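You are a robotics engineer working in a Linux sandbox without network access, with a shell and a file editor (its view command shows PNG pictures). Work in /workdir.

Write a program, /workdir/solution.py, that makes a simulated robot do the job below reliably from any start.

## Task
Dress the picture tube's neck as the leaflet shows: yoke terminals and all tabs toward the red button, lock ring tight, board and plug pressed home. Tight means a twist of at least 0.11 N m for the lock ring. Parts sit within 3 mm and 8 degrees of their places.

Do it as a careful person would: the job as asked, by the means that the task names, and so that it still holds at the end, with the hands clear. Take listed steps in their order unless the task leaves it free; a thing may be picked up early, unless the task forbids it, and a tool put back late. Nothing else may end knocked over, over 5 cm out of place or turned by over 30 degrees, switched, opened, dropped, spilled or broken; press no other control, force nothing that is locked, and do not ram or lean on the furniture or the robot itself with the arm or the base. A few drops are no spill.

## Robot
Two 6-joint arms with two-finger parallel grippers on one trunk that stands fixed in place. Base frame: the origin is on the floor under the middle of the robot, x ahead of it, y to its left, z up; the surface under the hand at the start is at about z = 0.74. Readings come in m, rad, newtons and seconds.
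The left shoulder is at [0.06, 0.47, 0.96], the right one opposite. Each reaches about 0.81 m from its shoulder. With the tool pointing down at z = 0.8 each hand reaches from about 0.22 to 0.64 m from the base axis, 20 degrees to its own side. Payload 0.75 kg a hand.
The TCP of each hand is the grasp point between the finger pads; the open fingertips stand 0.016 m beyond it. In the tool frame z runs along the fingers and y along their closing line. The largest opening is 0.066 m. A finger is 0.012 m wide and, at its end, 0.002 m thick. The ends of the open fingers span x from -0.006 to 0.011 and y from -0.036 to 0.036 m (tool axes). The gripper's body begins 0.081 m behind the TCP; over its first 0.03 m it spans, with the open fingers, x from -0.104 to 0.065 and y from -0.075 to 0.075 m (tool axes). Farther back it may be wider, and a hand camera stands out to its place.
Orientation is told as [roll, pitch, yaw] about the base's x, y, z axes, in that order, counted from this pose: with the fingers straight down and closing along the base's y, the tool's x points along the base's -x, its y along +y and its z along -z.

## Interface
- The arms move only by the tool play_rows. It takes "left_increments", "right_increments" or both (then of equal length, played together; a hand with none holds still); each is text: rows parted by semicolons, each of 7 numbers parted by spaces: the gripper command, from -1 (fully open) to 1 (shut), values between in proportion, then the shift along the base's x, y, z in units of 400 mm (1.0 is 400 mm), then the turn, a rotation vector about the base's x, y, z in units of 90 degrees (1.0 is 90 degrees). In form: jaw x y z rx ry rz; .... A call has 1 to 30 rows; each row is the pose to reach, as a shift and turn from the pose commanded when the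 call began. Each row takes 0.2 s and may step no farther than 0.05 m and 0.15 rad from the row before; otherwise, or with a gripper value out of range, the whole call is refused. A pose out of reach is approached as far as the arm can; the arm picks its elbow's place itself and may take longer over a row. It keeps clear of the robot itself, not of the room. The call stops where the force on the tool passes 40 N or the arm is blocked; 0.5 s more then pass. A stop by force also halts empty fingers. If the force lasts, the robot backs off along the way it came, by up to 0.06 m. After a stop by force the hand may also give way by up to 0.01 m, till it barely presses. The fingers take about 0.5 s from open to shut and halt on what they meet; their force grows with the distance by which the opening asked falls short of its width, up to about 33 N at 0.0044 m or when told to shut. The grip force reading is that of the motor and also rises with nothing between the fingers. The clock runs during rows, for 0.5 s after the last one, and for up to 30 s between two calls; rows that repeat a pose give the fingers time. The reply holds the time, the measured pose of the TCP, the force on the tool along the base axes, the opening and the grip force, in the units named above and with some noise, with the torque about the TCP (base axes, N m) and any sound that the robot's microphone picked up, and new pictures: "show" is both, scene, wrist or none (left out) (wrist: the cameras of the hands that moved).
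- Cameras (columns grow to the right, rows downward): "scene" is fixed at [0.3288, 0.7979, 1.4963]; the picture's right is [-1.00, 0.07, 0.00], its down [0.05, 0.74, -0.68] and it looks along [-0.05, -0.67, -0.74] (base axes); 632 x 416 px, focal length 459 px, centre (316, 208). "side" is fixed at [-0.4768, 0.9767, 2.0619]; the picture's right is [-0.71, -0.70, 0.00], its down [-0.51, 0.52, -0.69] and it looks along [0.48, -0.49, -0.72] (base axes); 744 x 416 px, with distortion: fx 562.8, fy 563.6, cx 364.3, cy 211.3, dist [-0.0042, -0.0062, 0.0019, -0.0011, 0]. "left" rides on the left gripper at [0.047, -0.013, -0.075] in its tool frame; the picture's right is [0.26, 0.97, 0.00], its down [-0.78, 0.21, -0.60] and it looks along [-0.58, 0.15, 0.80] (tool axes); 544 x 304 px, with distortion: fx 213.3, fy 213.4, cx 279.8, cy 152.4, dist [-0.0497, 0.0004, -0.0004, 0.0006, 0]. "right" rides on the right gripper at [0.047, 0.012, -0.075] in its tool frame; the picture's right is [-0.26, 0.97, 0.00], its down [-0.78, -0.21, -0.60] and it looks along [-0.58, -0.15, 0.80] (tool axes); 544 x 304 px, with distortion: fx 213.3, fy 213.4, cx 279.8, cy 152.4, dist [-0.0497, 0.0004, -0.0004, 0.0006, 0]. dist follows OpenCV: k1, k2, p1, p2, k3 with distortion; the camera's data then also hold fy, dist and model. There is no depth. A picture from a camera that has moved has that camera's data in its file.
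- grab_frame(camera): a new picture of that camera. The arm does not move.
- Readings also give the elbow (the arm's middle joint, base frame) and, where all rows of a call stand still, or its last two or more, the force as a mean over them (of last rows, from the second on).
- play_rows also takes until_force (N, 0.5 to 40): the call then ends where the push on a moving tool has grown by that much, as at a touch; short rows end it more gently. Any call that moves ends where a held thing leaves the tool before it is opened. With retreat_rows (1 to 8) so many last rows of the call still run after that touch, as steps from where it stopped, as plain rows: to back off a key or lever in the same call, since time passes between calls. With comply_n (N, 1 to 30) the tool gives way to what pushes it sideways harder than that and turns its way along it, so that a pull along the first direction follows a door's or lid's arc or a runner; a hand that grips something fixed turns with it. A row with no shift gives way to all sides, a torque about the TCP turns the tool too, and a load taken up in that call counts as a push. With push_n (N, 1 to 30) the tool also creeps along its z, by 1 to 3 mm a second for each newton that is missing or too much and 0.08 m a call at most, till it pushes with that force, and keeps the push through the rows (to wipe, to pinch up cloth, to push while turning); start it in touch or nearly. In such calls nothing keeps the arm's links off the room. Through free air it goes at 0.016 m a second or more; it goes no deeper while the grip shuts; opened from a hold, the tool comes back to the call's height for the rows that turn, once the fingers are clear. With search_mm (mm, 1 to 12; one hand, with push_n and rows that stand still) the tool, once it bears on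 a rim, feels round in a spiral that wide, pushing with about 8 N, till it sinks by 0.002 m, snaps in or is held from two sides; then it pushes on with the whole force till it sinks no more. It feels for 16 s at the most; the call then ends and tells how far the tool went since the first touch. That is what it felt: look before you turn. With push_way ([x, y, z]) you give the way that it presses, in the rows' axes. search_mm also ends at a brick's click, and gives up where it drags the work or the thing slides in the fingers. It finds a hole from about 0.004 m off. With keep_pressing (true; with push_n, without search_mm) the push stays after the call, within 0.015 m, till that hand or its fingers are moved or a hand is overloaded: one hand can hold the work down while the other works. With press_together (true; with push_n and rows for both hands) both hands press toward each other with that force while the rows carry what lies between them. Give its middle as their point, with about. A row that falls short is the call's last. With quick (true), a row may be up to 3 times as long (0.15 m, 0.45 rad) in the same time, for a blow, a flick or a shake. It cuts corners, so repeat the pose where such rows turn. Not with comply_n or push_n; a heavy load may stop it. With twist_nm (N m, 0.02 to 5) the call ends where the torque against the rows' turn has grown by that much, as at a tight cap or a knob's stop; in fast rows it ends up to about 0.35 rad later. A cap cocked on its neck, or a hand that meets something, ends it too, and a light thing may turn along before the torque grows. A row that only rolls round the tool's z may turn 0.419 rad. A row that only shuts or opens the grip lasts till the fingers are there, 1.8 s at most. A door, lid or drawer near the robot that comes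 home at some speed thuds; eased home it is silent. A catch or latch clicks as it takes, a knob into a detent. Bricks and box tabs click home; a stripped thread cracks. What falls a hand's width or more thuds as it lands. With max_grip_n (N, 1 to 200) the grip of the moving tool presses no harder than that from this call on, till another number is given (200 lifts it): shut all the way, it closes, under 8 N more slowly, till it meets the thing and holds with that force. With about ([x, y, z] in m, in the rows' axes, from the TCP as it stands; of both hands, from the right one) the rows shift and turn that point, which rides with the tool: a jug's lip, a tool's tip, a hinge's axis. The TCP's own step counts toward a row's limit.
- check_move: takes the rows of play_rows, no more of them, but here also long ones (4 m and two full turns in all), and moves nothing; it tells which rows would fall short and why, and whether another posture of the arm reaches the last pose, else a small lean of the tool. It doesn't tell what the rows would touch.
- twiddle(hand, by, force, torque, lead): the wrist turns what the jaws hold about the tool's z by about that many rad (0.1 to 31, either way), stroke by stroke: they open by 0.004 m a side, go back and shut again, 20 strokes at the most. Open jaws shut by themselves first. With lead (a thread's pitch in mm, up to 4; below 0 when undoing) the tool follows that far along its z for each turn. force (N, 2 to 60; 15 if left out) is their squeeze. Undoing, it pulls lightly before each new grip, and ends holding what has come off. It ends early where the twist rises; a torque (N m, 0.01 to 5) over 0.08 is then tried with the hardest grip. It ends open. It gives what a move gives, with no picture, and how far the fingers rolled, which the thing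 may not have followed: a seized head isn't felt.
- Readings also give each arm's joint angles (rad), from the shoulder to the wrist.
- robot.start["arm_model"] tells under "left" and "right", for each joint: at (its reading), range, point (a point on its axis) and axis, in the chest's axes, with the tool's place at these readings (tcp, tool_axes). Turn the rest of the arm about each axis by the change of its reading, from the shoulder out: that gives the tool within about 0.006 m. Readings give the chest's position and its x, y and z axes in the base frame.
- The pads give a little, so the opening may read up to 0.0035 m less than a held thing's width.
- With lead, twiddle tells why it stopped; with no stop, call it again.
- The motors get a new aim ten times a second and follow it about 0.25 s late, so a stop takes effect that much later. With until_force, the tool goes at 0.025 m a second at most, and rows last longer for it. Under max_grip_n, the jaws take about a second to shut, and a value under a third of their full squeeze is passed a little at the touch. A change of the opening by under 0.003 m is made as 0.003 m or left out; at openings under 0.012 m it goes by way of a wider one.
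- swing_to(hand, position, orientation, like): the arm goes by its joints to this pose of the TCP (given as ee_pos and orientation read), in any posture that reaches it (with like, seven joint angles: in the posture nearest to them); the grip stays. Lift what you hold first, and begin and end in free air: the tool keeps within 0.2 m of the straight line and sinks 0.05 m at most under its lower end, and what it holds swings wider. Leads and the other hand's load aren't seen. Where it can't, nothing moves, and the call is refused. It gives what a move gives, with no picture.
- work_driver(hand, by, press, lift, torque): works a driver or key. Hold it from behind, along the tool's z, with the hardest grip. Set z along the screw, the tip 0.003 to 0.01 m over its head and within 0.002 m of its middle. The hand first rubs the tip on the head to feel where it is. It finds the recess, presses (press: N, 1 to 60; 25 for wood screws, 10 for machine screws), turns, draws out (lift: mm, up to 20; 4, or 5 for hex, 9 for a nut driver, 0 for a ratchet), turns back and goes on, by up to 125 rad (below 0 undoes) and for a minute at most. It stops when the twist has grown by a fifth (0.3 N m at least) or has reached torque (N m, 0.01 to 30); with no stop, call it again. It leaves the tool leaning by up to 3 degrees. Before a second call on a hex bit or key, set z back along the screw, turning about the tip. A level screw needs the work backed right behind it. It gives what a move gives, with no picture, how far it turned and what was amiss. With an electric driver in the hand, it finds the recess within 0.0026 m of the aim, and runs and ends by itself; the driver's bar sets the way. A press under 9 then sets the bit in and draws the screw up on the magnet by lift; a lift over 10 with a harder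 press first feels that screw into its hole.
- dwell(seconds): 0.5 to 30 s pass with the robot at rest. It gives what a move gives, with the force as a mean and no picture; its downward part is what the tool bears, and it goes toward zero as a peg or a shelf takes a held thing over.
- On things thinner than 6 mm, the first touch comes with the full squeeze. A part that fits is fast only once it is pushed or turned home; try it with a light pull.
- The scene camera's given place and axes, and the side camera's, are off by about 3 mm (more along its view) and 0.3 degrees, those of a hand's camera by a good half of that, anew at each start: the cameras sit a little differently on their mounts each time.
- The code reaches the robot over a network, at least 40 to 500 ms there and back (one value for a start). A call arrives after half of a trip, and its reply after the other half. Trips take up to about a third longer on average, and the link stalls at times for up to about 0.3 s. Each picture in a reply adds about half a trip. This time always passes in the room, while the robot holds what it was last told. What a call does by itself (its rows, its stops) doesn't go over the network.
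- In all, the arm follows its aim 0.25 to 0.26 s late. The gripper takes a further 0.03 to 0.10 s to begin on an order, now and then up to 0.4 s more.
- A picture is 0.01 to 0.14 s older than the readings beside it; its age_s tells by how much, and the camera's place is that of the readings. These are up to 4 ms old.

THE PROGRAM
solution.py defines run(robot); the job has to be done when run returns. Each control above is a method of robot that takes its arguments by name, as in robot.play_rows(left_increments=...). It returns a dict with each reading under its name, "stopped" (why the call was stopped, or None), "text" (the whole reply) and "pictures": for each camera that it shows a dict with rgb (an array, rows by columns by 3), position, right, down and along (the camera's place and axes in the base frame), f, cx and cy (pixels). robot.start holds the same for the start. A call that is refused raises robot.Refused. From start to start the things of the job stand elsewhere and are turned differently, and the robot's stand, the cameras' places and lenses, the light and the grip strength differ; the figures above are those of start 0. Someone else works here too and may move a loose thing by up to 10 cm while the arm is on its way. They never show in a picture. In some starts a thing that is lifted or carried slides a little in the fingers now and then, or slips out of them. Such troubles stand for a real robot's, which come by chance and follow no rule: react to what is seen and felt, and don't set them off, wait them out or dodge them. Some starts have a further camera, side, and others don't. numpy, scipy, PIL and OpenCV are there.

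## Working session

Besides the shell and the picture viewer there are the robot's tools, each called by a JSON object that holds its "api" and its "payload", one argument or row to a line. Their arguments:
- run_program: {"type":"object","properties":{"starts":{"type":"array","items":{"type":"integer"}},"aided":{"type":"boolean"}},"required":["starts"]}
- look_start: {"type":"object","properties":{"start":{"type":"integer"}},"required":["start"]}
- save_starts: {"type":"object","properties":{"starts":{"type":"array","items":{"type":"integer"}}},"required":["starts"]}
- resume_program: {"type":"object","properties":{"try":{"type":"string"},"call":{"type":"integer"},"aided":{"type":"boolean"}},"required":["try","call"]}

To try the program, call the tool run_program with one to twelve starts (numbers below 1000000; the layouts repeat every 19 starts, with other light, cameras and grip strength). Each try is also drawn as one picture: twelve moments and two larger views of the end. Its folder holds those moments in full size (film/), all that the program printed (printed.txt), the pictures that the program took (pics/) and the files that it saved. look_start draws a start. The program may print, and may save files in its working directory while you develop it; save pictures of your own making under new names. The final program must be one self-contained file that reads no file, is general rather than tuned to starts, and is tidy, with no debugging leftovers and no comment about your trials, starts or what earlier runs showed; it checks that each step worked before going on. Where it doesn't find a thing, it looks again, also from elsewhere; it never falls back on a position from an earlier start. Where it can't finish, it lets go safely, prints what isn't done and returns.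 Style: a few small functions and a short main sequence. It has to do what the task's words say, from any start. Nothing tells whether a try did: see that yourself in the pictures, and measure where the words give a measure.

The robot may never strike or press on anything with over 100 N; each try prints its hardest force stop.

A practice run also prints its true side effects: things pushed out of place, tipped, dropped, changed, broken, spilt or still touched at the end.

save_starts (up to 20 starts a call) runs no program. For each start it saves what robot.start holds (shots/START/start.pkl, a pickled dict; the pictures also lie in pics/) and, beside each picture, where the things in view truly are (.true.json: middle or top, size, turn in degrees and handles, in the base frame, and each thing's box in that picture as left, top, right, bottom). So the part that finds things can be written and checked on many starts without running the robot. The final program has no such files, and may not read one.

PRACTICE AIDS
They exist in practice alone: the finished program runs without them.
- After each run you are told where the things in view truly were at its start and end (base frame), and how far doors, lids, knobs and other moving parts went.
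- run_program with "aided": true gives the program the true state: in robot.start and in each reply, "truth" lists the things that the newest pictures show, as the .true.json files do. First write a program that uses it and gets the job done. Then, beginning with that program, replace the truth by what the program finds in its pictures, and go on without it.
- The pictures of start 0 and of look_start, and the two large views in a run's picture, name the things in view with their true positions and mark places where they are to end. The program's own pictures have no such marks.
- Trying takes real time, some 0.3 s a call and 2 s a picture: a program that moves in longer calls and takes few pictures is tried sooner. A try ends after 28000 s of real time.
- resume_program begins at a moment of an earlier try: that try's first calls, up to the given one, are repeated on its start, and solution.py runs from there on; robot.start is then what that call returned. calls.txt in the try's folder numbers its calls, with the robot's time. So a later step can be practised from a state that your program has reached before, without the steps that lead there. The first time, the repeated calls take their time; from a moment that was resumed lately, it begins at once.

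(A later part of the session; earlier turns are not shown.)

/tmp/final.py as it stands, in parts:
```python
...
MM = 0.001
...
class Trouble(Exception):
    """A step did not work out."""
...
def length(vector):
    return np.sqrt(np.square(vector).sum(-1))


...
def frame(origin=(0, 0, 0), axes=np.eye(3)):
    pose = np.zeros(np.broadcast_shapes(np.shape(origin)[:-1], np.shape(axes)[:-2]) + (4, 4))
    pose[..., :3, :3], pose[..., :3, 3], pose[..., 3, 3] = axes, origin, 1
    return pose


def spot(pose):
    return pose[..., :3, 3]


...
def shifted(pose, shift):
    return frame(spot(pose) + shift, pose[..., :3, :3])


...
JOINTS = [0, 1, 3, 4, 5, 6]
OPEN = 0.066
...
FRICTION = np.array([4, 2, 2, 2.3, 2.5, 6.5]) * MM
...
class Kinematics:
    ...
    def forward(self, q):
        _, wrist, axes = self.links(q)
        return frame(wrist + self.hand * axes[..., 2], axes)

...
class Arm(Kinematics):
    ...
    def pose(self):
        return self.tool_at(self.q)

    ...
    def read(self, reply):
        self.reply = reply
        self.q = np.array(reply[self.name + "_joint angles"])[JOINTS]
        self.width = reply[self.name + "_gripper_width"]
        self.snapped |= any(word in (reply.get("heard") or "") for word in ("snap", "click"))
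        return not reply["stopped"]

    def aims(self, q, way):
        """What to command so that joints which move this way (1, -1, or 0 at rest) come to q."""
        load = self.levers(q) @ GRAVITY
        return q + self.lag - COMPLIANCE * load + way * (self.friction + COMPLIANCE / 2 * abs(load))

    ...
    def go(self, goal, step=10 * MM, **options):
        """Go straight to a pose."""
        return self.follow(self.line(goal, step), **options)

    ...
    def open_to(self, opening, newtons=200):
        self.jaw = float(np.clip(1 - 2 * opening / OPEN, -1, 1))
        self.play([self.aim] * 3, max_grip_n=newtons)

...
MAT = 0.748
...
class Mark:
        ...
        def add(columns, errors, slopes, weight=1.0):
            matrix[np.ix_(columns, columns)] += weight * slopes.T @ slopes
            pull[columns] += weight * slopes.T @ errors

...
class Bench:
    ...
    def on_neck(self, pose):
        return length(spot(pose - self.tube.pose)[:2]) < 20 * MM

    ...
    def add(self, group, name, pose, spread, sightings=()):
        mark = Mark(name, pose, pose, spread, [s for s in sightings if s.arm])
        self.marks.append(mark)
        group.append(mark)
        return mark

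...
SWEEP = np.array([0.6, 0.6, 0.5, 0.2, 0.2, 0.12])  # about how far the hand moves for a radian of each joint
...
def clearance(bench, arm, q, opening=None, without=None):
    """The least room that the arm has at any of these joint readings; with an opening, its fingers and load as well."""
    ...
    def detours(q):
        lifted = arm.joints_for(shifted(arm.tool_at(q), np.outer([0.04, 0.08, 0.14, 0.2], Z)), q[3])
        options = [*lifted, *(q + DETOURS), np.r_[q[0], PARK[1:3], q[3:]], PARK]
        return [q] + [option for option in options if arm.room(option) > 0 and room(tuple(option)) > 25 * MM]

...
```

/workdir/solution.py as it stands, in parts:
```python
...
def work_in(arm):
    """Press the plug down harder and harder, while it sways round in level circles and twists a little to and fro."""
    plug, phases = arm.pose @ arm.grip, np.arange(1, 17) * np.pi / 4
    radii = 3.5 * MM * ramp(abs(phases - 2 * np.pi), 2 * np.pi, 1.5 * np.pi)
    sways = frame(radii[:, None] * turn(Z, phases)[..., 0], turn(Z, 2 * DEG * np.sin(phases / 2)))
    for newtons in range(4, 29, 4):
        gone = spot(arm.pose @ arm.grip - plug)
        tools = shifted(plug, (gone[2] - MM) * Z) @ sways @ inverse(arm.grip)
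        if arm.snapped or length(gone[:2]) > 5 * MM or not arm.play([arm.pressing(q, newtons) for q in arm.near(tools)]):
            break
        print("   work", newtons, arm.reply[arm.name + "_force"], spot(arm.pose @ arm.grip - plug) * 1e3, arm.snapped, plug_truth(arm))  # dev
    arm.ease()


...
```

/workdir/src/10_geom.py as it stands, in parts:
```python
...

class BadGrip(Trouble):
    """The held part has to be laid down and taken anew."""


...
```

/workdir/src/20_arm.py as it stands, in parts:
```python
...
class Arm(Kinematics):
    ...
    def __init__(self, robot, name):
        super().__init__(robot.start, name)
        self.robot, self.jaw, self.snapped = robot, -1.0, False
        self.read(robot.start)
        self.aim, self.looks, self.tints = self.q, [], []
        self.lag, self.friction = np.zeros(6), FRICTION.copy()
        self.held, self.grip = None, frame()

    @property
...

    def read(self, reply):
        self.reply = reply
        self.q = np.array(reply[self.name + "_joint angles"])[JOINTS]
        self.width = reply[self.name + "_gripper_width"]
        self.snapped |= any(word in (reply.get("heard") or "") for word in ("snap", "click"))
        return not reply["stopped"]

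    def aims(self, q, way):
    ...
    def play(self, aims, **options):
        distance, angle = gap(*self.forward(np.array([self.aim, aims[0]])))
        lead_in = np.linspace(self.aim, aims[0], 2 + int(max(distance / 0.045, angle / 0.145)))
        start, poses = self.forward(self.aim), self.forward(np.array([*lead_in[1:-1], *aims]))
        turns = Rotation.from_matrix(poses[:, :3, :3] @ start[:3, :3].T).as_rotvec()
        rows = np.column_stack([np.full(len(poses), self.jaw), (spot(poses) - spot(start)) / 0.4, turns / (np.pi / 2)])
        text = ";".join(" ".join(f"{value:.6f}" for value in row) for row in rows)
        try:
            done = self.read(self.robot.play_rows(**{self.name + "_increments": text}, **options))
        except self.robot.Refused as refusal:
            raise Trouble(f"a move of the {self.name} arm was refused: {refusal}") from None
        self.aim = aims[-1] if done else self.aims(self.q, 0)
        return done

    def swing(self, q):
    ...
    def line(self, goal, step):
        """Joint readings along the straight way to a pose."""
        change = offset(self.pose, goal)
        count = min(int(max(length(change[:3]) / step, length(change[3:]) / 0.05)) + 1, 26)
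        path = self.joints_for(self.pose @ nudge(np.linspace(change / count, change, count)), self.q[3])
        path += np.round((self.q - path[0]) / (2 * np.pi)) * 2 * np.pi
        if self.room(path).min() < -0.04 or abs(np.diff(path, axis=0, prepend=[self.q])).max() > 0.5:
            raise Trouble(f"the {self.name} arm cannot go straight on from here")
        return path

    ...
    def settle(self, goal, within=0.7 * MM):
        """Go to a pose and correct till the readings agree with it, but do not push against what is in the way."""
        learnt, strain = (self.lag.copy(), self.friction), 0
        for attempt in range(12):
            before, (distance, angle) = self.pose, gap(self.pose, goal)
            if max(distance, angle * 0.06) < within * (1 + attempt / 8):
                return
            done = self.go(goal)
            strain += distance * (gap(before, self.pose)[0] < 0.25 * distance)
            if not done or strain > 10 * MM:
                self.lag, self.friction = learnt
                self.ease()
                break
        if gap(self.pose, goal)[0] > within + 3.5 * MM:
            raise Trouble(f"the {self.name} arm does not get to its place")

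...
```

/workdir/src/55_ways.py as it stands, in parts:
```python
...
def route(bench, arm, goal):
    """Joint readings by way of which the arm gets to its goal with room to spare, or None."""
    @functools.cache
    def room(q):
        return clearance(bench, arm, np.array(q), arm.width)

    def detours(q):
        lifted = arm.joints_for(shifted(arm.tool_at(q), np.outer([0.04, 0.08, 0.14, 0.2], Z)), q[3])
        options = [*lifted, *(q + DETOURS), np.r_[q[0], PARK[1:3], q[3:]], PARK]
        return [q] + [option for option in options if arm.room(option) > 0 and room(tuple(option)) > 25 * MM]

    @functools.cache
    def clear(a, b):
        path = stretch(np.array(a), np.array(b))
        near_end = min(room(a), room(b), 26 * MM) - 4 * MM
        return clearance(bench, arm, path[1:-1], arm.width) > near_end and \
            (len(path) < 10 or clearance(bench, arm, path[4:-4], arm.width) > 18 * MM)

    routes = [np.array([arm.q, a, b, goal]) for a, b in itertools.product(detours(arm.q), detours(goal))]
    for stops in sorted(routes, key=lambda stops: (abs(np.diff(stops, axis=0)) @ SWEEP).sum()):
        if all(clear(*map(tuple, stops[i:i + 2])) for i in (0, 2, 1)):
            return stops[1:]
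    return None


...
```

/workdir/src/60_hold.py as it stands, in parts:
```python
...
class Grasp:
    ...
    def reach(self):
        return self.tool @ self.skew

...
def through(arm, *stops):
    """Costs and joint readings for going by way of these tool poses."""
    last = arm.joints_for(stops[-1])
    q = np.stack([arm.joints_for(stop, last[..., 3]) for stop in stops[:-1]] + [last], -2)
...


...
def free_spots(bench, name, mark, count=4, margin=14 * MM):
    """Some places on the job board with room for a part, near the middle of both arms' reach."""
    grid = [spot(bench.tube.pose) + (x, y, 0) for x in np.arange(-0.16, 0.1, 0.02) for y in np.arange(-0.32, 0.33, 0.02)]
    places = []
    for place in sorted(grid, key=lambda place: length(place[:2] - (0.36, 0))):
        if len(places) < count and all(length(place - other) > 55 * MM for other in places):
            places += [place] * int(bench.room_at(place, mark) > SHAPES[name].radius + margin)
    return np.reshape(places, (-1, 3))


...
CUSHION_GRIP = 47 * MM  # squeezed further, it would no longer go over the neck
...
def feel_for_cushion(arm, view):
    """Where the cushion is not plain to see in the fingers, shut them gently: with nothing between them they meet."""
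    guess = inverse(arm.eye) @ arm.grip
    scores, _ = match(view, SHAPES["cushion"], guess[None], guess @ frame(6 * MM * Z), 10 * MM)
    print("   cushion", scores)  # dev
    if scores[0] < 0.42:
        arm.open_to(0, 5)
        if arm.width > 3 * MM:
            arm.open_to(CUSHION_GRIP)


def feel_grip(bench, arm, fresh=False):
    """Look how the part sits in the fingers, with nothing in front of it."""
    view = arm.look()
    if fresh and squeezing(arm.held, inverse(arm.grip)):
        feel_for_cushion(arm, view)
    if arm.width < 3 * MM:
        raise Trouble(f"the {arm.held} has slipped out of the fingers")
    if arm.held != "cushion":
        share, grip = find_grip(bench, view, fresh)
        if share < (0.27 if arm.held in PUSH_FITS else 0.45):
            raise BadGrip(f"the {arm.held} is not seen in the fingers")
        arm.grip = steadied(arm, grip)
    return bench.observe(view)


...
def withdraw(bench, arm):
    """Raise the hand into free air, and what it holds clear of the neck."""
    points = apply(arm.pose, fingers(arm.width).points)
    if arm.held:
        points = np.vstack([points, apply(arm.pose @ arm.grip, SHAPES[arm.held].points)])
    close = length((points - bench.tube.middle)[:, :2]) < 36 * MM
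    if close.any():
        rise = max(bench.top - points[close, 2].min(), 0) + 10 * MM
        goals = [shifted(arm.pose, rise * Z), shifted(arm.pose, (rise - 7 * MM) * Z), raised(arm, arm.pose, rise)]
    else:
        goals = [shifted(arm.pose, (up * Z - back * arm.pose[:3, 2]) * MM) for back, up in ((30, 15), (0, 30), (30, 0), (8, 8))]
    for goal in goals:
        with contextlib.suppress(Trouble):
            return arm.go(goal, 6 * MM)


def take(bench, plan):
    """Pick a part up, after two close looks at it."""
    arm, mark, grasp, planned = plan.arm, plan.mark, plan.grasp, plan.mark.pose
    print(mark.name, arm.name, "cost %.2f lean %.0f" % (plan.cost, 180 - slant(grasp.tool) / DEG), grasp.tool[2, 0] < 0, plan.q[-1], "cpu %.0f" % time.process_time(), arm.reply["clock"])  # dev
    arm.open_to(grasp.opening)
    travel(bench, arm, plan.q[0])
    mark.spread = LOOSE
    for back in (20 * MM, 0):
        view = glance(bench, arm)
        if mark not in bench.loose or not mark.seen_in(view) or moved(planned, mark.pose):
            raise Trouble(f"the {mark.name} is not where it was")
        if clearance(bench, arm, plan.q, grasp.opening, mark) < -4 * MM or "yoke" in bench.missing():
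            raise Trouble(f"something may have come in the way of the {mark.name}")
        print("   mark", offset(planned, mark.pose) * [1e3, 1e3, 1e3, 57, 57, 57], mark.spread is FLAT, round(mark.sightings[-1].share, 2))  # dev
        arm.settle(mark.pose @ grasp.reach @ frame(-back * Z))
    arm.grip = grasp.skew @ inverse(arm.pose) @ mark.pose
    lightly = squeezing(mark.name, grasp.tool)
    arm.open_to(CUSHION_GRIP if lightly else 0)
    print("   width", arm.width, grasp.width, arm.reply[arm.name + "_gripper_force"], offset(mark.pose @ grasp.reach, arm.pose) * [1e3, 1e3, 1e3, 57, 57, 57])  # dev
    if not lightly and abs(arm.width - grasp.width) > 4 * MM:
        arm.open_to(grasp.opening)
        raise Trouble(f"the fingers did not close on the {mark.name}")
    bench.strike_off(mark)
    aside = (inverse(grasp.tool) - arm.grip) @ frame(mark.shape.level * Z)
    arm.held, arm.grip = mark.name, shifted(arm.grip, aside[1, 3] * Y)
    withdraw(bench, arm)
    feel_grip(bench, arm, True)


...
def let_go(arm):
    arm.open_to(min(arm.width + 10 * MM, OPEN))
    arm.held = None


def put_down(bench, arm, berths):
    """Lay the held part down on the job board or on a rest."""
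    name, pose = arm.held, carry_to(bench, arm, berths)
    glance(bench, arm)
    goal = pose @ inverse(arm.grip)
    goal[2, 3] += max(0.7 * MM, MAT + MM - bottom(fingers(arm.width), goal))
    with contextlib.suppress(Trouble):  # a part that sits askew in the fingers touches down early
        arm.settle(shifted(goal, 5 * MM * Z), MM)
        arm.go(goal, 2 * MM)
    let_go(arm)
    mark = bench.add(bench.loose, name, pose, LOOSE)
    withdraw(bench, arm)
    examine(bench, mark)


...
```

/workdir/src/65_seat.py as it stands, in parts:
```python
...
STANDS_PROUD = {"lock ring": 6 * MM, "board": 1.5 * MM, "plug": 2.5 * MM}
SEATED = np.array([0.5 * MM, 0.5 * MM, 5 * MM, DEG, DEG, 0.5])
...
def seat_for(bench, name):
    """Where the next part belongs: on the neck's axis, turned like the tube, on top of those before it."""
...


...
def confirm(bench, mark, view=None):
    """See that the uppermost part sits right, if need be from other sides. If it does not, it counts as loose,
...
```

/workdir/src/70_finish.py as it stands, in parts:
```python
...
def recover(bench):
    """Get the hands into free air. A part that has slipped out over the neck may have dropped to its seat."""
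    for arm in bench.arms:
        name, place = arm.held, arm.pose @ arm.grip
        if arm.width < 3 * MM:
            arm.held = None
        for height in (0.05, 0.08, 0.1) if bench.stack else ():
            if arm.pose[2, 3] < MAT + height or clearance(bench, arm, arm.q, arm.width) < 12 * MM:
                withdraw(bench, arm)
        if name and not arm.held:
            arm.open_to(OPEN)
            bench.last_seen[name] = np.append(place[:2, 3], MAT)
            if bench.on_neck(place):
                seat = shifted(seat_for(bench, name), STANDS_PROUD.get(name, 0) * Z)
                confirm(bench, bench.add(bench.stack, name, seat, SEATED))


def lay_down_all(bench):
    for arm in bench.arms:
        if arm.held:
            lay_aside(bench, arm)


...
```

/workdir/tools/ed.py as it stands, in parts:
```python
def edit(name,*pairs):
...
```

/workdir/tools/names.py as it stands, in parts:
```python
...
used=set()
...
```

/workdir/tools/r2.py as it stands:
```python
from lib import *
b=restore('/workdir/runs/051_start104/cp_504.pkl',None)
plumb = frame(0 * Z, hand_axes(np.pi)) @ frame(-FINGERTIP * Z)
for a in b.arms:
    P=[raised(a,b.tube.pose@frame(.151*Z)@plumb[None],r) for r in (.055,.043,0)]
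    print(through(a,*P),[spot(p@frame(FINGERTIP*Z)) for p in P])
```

```bash
cd /workdir; cat > /tmp/e1.py <<'EOF'
exec(open('/workdir/tools/ed.py').read())
edit('10_geom',('''class BadGrip(Trouble):''','''class Blocked(Trouble):
    """An arm cannot make a move."""


class BadGrip(Trouble):'''))
edit('20_arm',
('''        self.robot, self.jaw, self.snapped = robot, -1.0, False
        self.read(robot.start)
        self.aim, self.looks, self.tints = self.q, [], []
        self.lag, self.friction = np.zeros(6), FRICTION.copy()
        self.held, self.grip = None, frame()
''','''        self.robot, self.jaw, self.snapped = robot, -1.0, False
        self.held, self.grip, self.least_width, self.dropped = None, frame(), 0.0, None
        self.lag, self.friction = np.zeros(6), FRICTION.copy()
        self.looks, self.tints = [], []
        self.read(robot.start, np.array(robot.start[name + "_joint angles"])[JOINTS])
'''),
('''    def read(self, reply):
        self.reply = reply
''','''    def read(self, reply, aim):
        """Take in the reply to a move, and tell whether the move went through."""
        self.reply, stop = reply, reply["stopped"] or ""
'''),
('''        return not reply["stopped"]
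''','''        self.aim = self.aims(self.q, 0) if stop else aim
        if self.held and (self.width < self.least_width or "left the tool" in stop):
            name, self.held = self.held, None
            self.dropped = name, self.pose @ self.grip
            raise Trouble(f"the {name} has slipped out of the fingers")
        return not stop
'''),
('''            done = self.read(self.robot.play_rows(**{self.name + "_increments": text}, **options))
        except self.robot.Refused as refusal:
            raise Trouble(f"a move of the {self.name} arm was refused: {refusal}") from None
        self.aim = aims[-1] if done else self.aims(self.q, 0)
        return done
''','''            return self.read(self.robot.play_rows(**{self.name + "_increments": text}, **options), aims[-1])
        except self.robot.Refused as refusal:
            raise Blocked(f"a move of the {self.name} arm was refused: {refusal}") from None
'''),
('''        self.aim = aim
        return self.read(reply)
''','''        return self.read(reply, aim)
'''),
('''raise Trouble(f"the {self.name} arm cannot go straight on from here")''','''raise Blocked(f"the {self.name} arm cannot go straight on from here")'''),
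('''raise Trouble(f"the {self.name} arm does not get to its place")''','''raise Blocked(f"the {self.name} arm does not get to its place")'''),
)
edit('60_hold',
('''        arm.open_to(0, 5)
        if arm.width > 3 * MM:
            arm.open_to(CUSHION_GRIP)
''','''        arm.open_to(0, 5)
        arm.open_to(CUSHION_GRIP)
'''),
('''    if arm.width < 3 * MM:
        raise Trouble(f"the {arm.held} has slipped out of the fingers")
    if arm.held != "cushion":''','''    if arm.held != "cushion":'''),
('''        with contextlib.suppress(Trouble):
            return arm.go(goal, 6 * MM)''','''        with contextlib.suppress(Blocked):
            return arm.go(goal, 6 * MM)'''),
('''    arm.held, arm.grip = mark.name, shifted(arm.grip, aside[1, 3] * Y)
''','''    arm.held, arm.grip = mark.name, shifted(arm.grip, aside[1, 3] * Y)
    arm.least_width = 3 * MM if lightly else max(arm.width - 5 * MM, 3 * MM)
'''),
('''    arm.open_to(min(arm.width + 10 * MM, OPEN))
    arm.held = None
''','''    arm.held = None
    arm.open_to(min(arm.width + 10 * MM, OPEN))
'''),
('''    with contextlib.suppress(Trouble):  # a part''','''    with contextlib.suppress(Blocked):  # a part'''),
('''    """Some places on the job board with room for a part, near the middle of both arms' reach."""
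''','''    """Some places on the job board with room for a part, near the middle of both arms' reach and not by the platform."""
'''),
('''key=lambda place: length(place[:2] - (0.36, 0))):''','''key=lambda place: length(place[:2] - (0.36, 0)) + 2 * max(0.29 - place[0], 0)):'''),
)
edit('70_finish',
(('''    for arm in bench.arms:
        name, place = arm.held, arm.pose @ arm.grip''','''def lay_down_all'''),
'''    for arm in bench.arms:
        if arm.dropped:
            let_go(arm)
        for height in (0.05, 0.08, 0.1) if bench.stack else ():
            if arm.pose[2, 3] < MAT + height or clearance(bench, arm, arm.q, arm.width) < 12 * MM:
                withdraw(bench, arm)
        if arm.dropped:
            (name, place), arm.dropped = arm.dropped, None
            arm.open_to(OPEN)
            bench.last_seen[name] = np.append(place[:2, 3], MAT)
            if bench.on_neck(place):
                seat = shifted(seat_for(bench, name), STANDS_PROUD.get(name, 0) * Z)
                confirm(bench, bench.add(bench.stack, name, seat, SEATED))


'''))
edit('55_ways',
('''    routes = [np.array([arm.q, a, b, goal]) for a, b in itertools.product(detours(arm.q), detours(goal))]
    for stops in sorted(routes, key=lambda stops: (abs(np.diff(stops, axis=0)) @ SWEEP).sum()):
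''','''    def effort(stops):
        x, _, z = spot(arm.forward(np.linspace(stops[:-1], stops[1:], 4))).reshape(-1, 3).T
        return (abs(np.diff(stops, axis=0)) @ SWEEP).sum() + bool(arm.held) * 3 * (z.max() + np.maximum(0.3 - x, 0).mean())

    routes = [np.array([arm.q, a, b, goal]) for a, b in itertools.product(detours(arm.q), detours(goal))]
    for stops in sorted(routes, key=effort):
'''),
('''    """Joint readings by way of which the arm gets to its goal with room to spare, or None."""''',
 '''    """Joint readings by way of which the arm gets to its goal with room to spare, or None.
    A load is carried low and over the open table."""'''))
EOF
python /tmp/e1.py; grep -n "def lay_down_all" -B3 -A3 src/70_finish.py; grep -n "\.read(" src/* dev/*.py tools/*.py | head; cat tools/ed.py; cat tools/p2.py | head -50
```

```text
169-                confirm(bench, bench.add(bench.stack, name, seat, SEATED))
170-
171-
172:def lay_down_all(bench):
173-    for arm in bench.arms:
174-        if arm.held:
175-            lay_aside(bench, arm)
src/20_arm.py:99:        self.read(robot.start, np.array(robot.start[name + "_joint angles"])[JOINTS])
src/20_arm.py:141:            return self.read(self.robot.play_rows(**{self.name + "_increments": text}, **options), aims[-1])
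src/20_arm.py:156:        return self.read(reply, aim)
dev/m2.py:12:        rec('still'); a.read(robot.dwell(seconds=1))
dev/m4.py:17:            arm.read(bench.robot.dwell(seconds=1.0))
dev/rec.py:43:    d,n=open('/workdir/dev/resume.txt').read().split(); robot.n=robot.n0=int(n); open('first.txt','w').write(n); open('from.txt','w').write(d)
dev/trials.py:1:arm=bench.arms[0]; arm.read(robot.start); name='plug'
dev/x3.py:57:    exec(open('/workdir/dev/trials.py').read(),globals(),locals())
dev/x4.py:9:    exec(open('/workdir/dev/trials.py').read(),{**globals(),'bench':bench,'robot':bench.robot})
dev/x7.py:4:    arm.read(robot.start); arm.jaw=1.0
def edit(name,*pairs):
    p=f'/workdir/src/{name}.py'; s=open(p).read()
    for a,b in pairs:
        if isinstance(a,tuple):
            i=s.index(a[0]); j=s.index(a[1],i) if a[1] else len(s); s=s[:i]+b+s[j:]
        else:
            assert a in s,a; s=s.replace(a,b)
    open(p,'w').write(s)
"""plans for every layout, from true poses"""
from lib import *
import lib; lib.VERBOSE=False
def ideal(s):
    class Stub: pass
    r=Stub(); r.start=pickle.load(open(f'/workdir/shots/{s}/start.pkl','rb')); b=Bench(r); b.rough=False
    for n,P in true_poses(s): b.add(b.stack if n=='tube' else b.loose,n,P,FLAT)
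    t=[x for x in truth(s) if 'plug' in x['name']][0]
    b.add(b.loose,'plug',upright(t['centre'],(t['yaw']-90)*DEG)@frame(0*Z,turn(Y,t['tilt']*DEG))@frame(-4*MM*Z),FLAT)
    b.fixtures+=[(REST,upright(spot(m.pose),np.pi)) for m in b.loose if m.name in ON_RESTS]+[(SHAPES['holder'],frame(spot(b.tube.pose)+(.08,-.275,0)))]
    return b
if __name__=='__main__':
  lib.print=lambda *a:None
  for s in map(int,sys.argv[1:]):
    b=ideal(s); txt=f'start {s}:'
    for name in ORDER:
        t=time.time(); plan,st=plan_for(b,name); marks=[m for m in b.loose if m.name==name]
        if plan.cost>1 or st or name=='plug': txt+=f' | {name} {plan.cost:.1f}'+(f' {plan.arm.name[0]} lean {180-slant(plan.grasp.tool)/DEG:.0f}' if plan.arm else '')+(' FERRY' if st else '')+' %.0fs'%(time.time()-t)
        b.loose.remove(plan.mark or marks[0]); b.add(b.stack,name,seat_for(b,name),SEATED)
    print(txt,flush=True)
```

```bash
cd /workdir/tools; python names.py 2>&1 | tail -5; (python p2.py 0 1 2 3 4 5 6 7 8 9 > /tmp/p2a.txt 2>&1 &) ; python p2.py 10 11 12 13 14 15 16 17 18 > /tmp/p2b.txt 2>&1; sleep 20; cat /tmp/p2a.txt /tmp/p2b.txt
```

```text
unused local free_places yaws
unused local way_stations onward
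unused local way_stations tries
unused local true_near key
undefined ['self']
start 0: | red ring 1.0 r lean 8 FERRY 11s | yellow ring 0.0 r lean 8 FERRY 14s | board 2.0 l lean 45 0s | plug 3.3 r lean 60 FERRY 8s
start 1: | yellow ring 1.1 r lean 40 1s | yellow ring 1.1 r lean 40 1s | board 1.9 l lean 38 1s | plug 1.0 r lean 83 0s
start 2: | blue ring 0.3 r lean 8 FERRY 15s | plug 2.8 r lean 75 FERRY 5s
start 3: | cushion 1.2 l lean 32 8s | plug 0.2 r lean 53 0s
start 4: | yellow ring 1.5 l lean 16 1s | plug 0.5 r lean 53 FERRY 6s
start 5: | cushion 1.6 l lean 8 6s | plug 0.2 r lean 53 0s
start 6: | plug 0.2 r lean 53 0s
start 7: | red ring 1.8 r lean 40 1s | yellow ring 1.7 r lean 48 1s | plug 0.9 r lean 90 FERRY 10s
start 8: | cushion 1.6 l lean 8 6s | plug 0.4 r lean 60 0s
start 9: | cushion 1.6 l lean 8 4s | plug 0.5 r lean 83 0s
start 10: | cushion 1.6 l lean 8 6s | plug 0.9 r lean 60 0s
start 11: | cushion 1.5 l lean 24 8s | blue ring 0.5 r lean 16 FERRY 15s | plug 0.2 r lean 53 0s
start 12: | blue ring 0.0 l lean 8 FERRY 21s | plug 1.2 r lean 105 0s
start 13: | plug 0.2 r lean 53 0s
start 14: | cushion 1.0 l lean 40 11s | red ring 1.0 r lean 8 FERRY 17s | yellow ring 0.0 r lean 8 FERRY 20s | plug 1.3 r lean 75 FERRY 7s
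start 15: | yellow ring 1.1 r lean 40 2s | yellow ring 1.0 r lean 40 0s | board 1.1 r lean 45 0s | plug 0.8 r lean 75 0s
start 16: | plug 0.4 r lean 60 0s
start 17: | cushion 1.0 l lean 40 11s | red ring 1.0 r lean 8 FERRY 12s | yellow ring 0.0 r lean 8 FERRY 19s | board 2.0 l lean 45 0s | plug 0.8 r lean 75 FERRY 8s
start 18: | cushion 1.5 l lean 24 7s | plug 2.1 r lean 113 8s
```

```bash
cd /workdir; grep -n "plug\|work\|touch\|entered\|Setback" runs/064_start240/log.txt | tail -60 | cut -c1-190
```

```text
10:   examined plug [ 263.58 -360.13  754.22] slant 91 [np.float64(0.92), np.float64(0.92), np.float64(0.81)]
32:   entered [-0.4  -0.54 -5.98 -0.36  0.33  0.26] share 0.65 tipped 0.4 [1.1, 3.3, -3.1]
45:   entered [ 0.93 -0.15 -7.06  1.03  1.44  1.26] share 0.93 tipped 2.1 [0.6, 0.2, -1.8]
57:   entered [-0.28 -0.72 -9.09  1.24  0.84  0.76] share 0.86 tipped 1.9 [-2.9, 5.3, -2.8]
69:   entered [ 0.64 -0.52 -7.06 -0.45  6.43  1.34] share 0.74 tipped 6.4 [2.4, 2.9, -0.9]
82:   entered [-0.04 -0.6  -5.9  -0.55  1.25 -0.35] share 0.72 tipped 1.1 [2.9, 2.9, -1.2]
101:   entered [ 0.84  0.04 -7.37  0.06  0.13  0.3 ] share 0.88 tipped 0.3 [-3.6, -2.7, -2.5]
114:   entered [-0.21  0.08 -9.53  0.92 -0.51 -0.54] share 0.83 tipped 1.4 [-3.3, 4.5, -4.0]
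127:   entered [ 0.52 -0.33 -6.54  0.43  0.73  0.95] share 0.95 tipped 1.1 [1.7, 1.3, -0.5]
140:   entered [ 0.29 -0.49 -7.62 -0.22  0.85  0.29] share 0.91 tipped 0.9 [1.5, 3.5, -1.1]
152:   entered [ 0.13 -0.4  -6.72  0.1   0.69 -0.14] share 0.93 tipped 0.5 [2.7, 3.8, -0.9]
181:   entered [-0.37 -1.82 -5.5   0.44  0.13  0.18] share 0.63 tipped 0.8 [1.9, 2.5, -2.1]
189:== checkpoint 680 plug cpu 256
190:plug right cost 1.13 lean 98 False [0.44 0.22 2.49 0.12 0.58 0.26] cpu 256 1272.1
202:   touch (0, 0, 24, -1, 1)
203:   work 4 [1.0, 3.3, 4.4] [-0.25  1.09 -2.53] False (0, 0, 22, -1, 2)
204:   work 8 [0.2, 2.2, 5.8] [-0.06  1.25 -4.13] False (0, 0, 21, -1, 2)
205:   work 12 [1.0, 2.8, 9.2] [-0.03  0.88 -5.25] False (0, 0, 20, -1, 2)
206:   work 16 [2.2, 4.9, 12.2] [ 0.3   0.45 -5.34] False (0, 0, 19, -1, 2)
207:   work 20 [0.2, 3.8, 12.7] [-0.23  1.21 -5.27] False (0, 0, 19, -1, 2)
208:   work 24 [1.3, 4.5, 16.3] [-0.25  0.94 -5.53] False (-1, 0, 19, -1, 2)
209:   work 28 [1.5, 4.4, 17.7] [ 0.09  0.75 -5.36] False (-1, 0, 19, 0, 3)
210:   entered [ 0.6   0.64 -6.77 -0.34 -1.25  0.23] share 0.0 tipped 0.0 [-1.7, -2.0, 0.0]
214:   touch (0, -1, 25, -1, 1)
215:   work 4 [0.6, 3.2, 3.3] [ 0.71 -0.01 -3.21] False (-1, 0, 22, -1, 2)
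216:   work 8 [0.3, 1.6, 7.8] [ 0.05  0.52 -4.31] False (-1, 0, 21, -1, 2)
217:   work 12 [0.7, 3.5, 8.7] [ 0.6   0.46 -4.84] False (-1, 0, 20, -1, 2)
218:   work 16 [0.4, 3.7, 9.4] [ 0.02  0.69 -6.11] False (-1, 0, 19, -1, 2)
219:   work 20 [0.6, 4.2, 12.7] [-0.08  0.25 -6.62] False (-1, 0, 19, -1, 3)
220:   work 24 [-0.2, 3.2, 16.3] [ 0.42  0.31 -6.1 ] False (-1, 0, 19, -1, 3)
221:   work 28 [-0.1, 1.7, 17.6] [-0.2   0.43 -6.32] False (-1, 0, 19, -1, 3)
222:   entered [-0.03  0.49 -6.61 -0.08 -1.36 -0.18] share 0.0 tipped 0.0 [0.1, -1.9, 0.3]
226:   touch (-2, 0, 25, 0, 2)
227:   work 4 [1.7, 4.6, 2.8] [ 1.8  -0.75 -2.77] False (-1, 0, 22, 0, 4)
228:   work 8 [2.3, 4.2, 6.3] [ 1.75 -0.5  -4.03] False (-1, 0, 21, 0, 4)
229:   work 12 [1.8, 3.2, 8.2] [ 1.64 -0.48 -5.06] False (-1, 0, 20, 0, 4)
230:   work 16 [1.9, 3.4, 9.1] [ 1.79 -0.46 -6.3 ] False (-1, 0, 19, 0, 4)
231:   work 20 [2.4, 5.0, 12.7] [ 1.52  0.02 -6.5 ] False (-1, 0, 19, 0, 4)
232:   work 24 [1.0, 3.0, 14.0] [ 1.45 -0.63 -7.09] False (-1, 0, 18, -1, 4)
233:   work 28 [0.9, 3.7, 17.2] [ 1.26 -0.22 -6.99] False (-1, 0, 19, 0, 5)
234:   entered [-0.72  0.39 -7.02 -0.24 -1.24  0.3 ] share 0.0 tipped 0.0 [0.0, 1.6, -0.2]
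238:   touch (2, 0, 25, 0, 4)
239:   work 4 [-1.4, 3.1, 3.3] [ 0.11 -0.44 -1.51] False (2, -1, 24, -1, 4)
240:   work 8 [1.3, 2.7, 5.3] [ 0.32 -0.31 -1.13] False (3, -1, 24, -1, 5)
241:   work 12 [0.0, 1.9, 8.1] [ 0.51 -0.29 -0.75] False (3, 0, 24, -1, 5)
242:   work 16 [1.1, 2.7, 9.4] [ 0.34 -0.37 -0.99] False (2, 0, 24, -1, 5)
243:   work 20 [0.1, 1.9, 11.7] [ 0.21  0.03 -0.9 ] False (2, 0, 24, -1, 5)
244:   work 24 [1.8, 3.7, 14.6] [ 0.09  0.36 -0.79] False (2, 0, 24, -1, 5)
245:   work 28 [0.2, 3.4, 16.0] [ 0.68  0.24 -1.17] False (2, 0, 24, 0, 5)
246:   entered [ 2.53 -0.12 -1.24 -0.38 -1.52  0.  ] share 0.21 tipped 0.1 [-0.3, -0.8, -1.6]
250:   examined plug [359.14  61.47 752.24] slant 91 [np.float64(0.86), np.float64(0.78), np.float64(0.96)]
251:Setback: the plug does not go on.
252:   examined plug [359.22  60.48 754.53] slant 97 [np.float64(0.71), np.float64(0.79), np.float64(0.8)]
253:plug left cost 0.92 lean 83 False [ 0.82  0.85  1.25  0.33  1.17 -1.85] cpu 318 1600.4
262:   touch (0, 0, 24, -2, 1)
263:   work 4 [-0.4, -1.2, 5.0] [-0.04 -1.24 -0.15] False (0, -1, 24, -2, 1)
264:   work 8 [-3.4, 11.8, 7.0] [-0.97 -0.8  -0.92] False (0, -1, 23, -2, 2)
265:   work 12 [-2.4, 10.3, 9.5] [-1.02 -0.85 -2.08] False (-1, 0, 22, -2, 2)
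267:   work 16 [-2.3, 11.5, 10.3] [ 0.12 -0.15 -7.44] True (0, -1, 16, -2, 2)
268:   entered [-0.4  -0.93 -8.5   1.38 -0.99 -0.73] share 0.86 tipped 0.2 [0.4, -4.7, -2.5]
```

```bash
cd /workdir; cat > /tmp/e2.py <<'EOF'
exec(open('/workdir/tools/ed.py').read())
edit('65_seat',
('''    """Press the plug down harder and harder, while it sways round in level circles and twists a little to and fro."""
''','''    """Press the plug down harder and harder, while it sways round in level circles and twists a little to and fro.
    The hardest pushes are only for a plug that has sunk into its socket."""
'''),
('''    for newtons in range(4, 29, 4):
        gone = spot(arm.pose @ arm.grip - plug)
''','''    for newtons in range(4, 41, 4):
        gone = spot(arm.pose @ arm.grip - plug)
        astray = length(gone[:2]) > 5 * MM or (newtons > 28 and gone[2] > -4 * MM)
'''),
('''        if arm.snapped or length(gone[:2]) > 5 * MM or not''','''        if arm.snapped or astray or not'''))
EOF
python /tmp/e2.py; cat tools/build.sh; cat dev/r2.py | head -60; rm -f dev/resume.txt; tools/build.sh dev/rec.py dev/r2.py; cp -r src old/src_065; python -c "import ast;ast.parse(open('solution.py').read())"
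```

```text
#!/bin/bash
# build.sh [extra files]: solution.py = src/*.py + extras
cd /workdir; cat src/*.py "$@" > solution.py; python3 -m py_compile solution.py && wc -l solution.py
def run(robot):
    global VERBOSE; VERBOSE=False
    bench,resumed=begin(robot); fitted=0
    try:
        if not resumed:
            survey(bench)
            print('survey cpu %.0f'%time.process_time(),bench.missing(),spot(bench.tube.pose)*1e3)
        for fitted in range(getattr(bench,'index',0),len(ORDER)):
            bench.index=fitted; checkpoint(bench,ORDER[fitted]); fit_part(bench,fitted)
        print("The neck is dressed.")
    except (Trouble,Lost) as trouble:
        print(f"Stopped: {trouble}. Not done: {', '.join(ORDER[fitted:])}.")
    except Overtime: print('end: overtime at',ORDER[fitted],bench.robot.n); return
    stand_clear(bench)
    print('end cpu %.0f clock %.0f calls %d wall %.0f'%(time.process_time(),bench.arms[0].reply['clock'],bench.robot.n,time.time()-bench.robot.t0))
2339 solution.py
```

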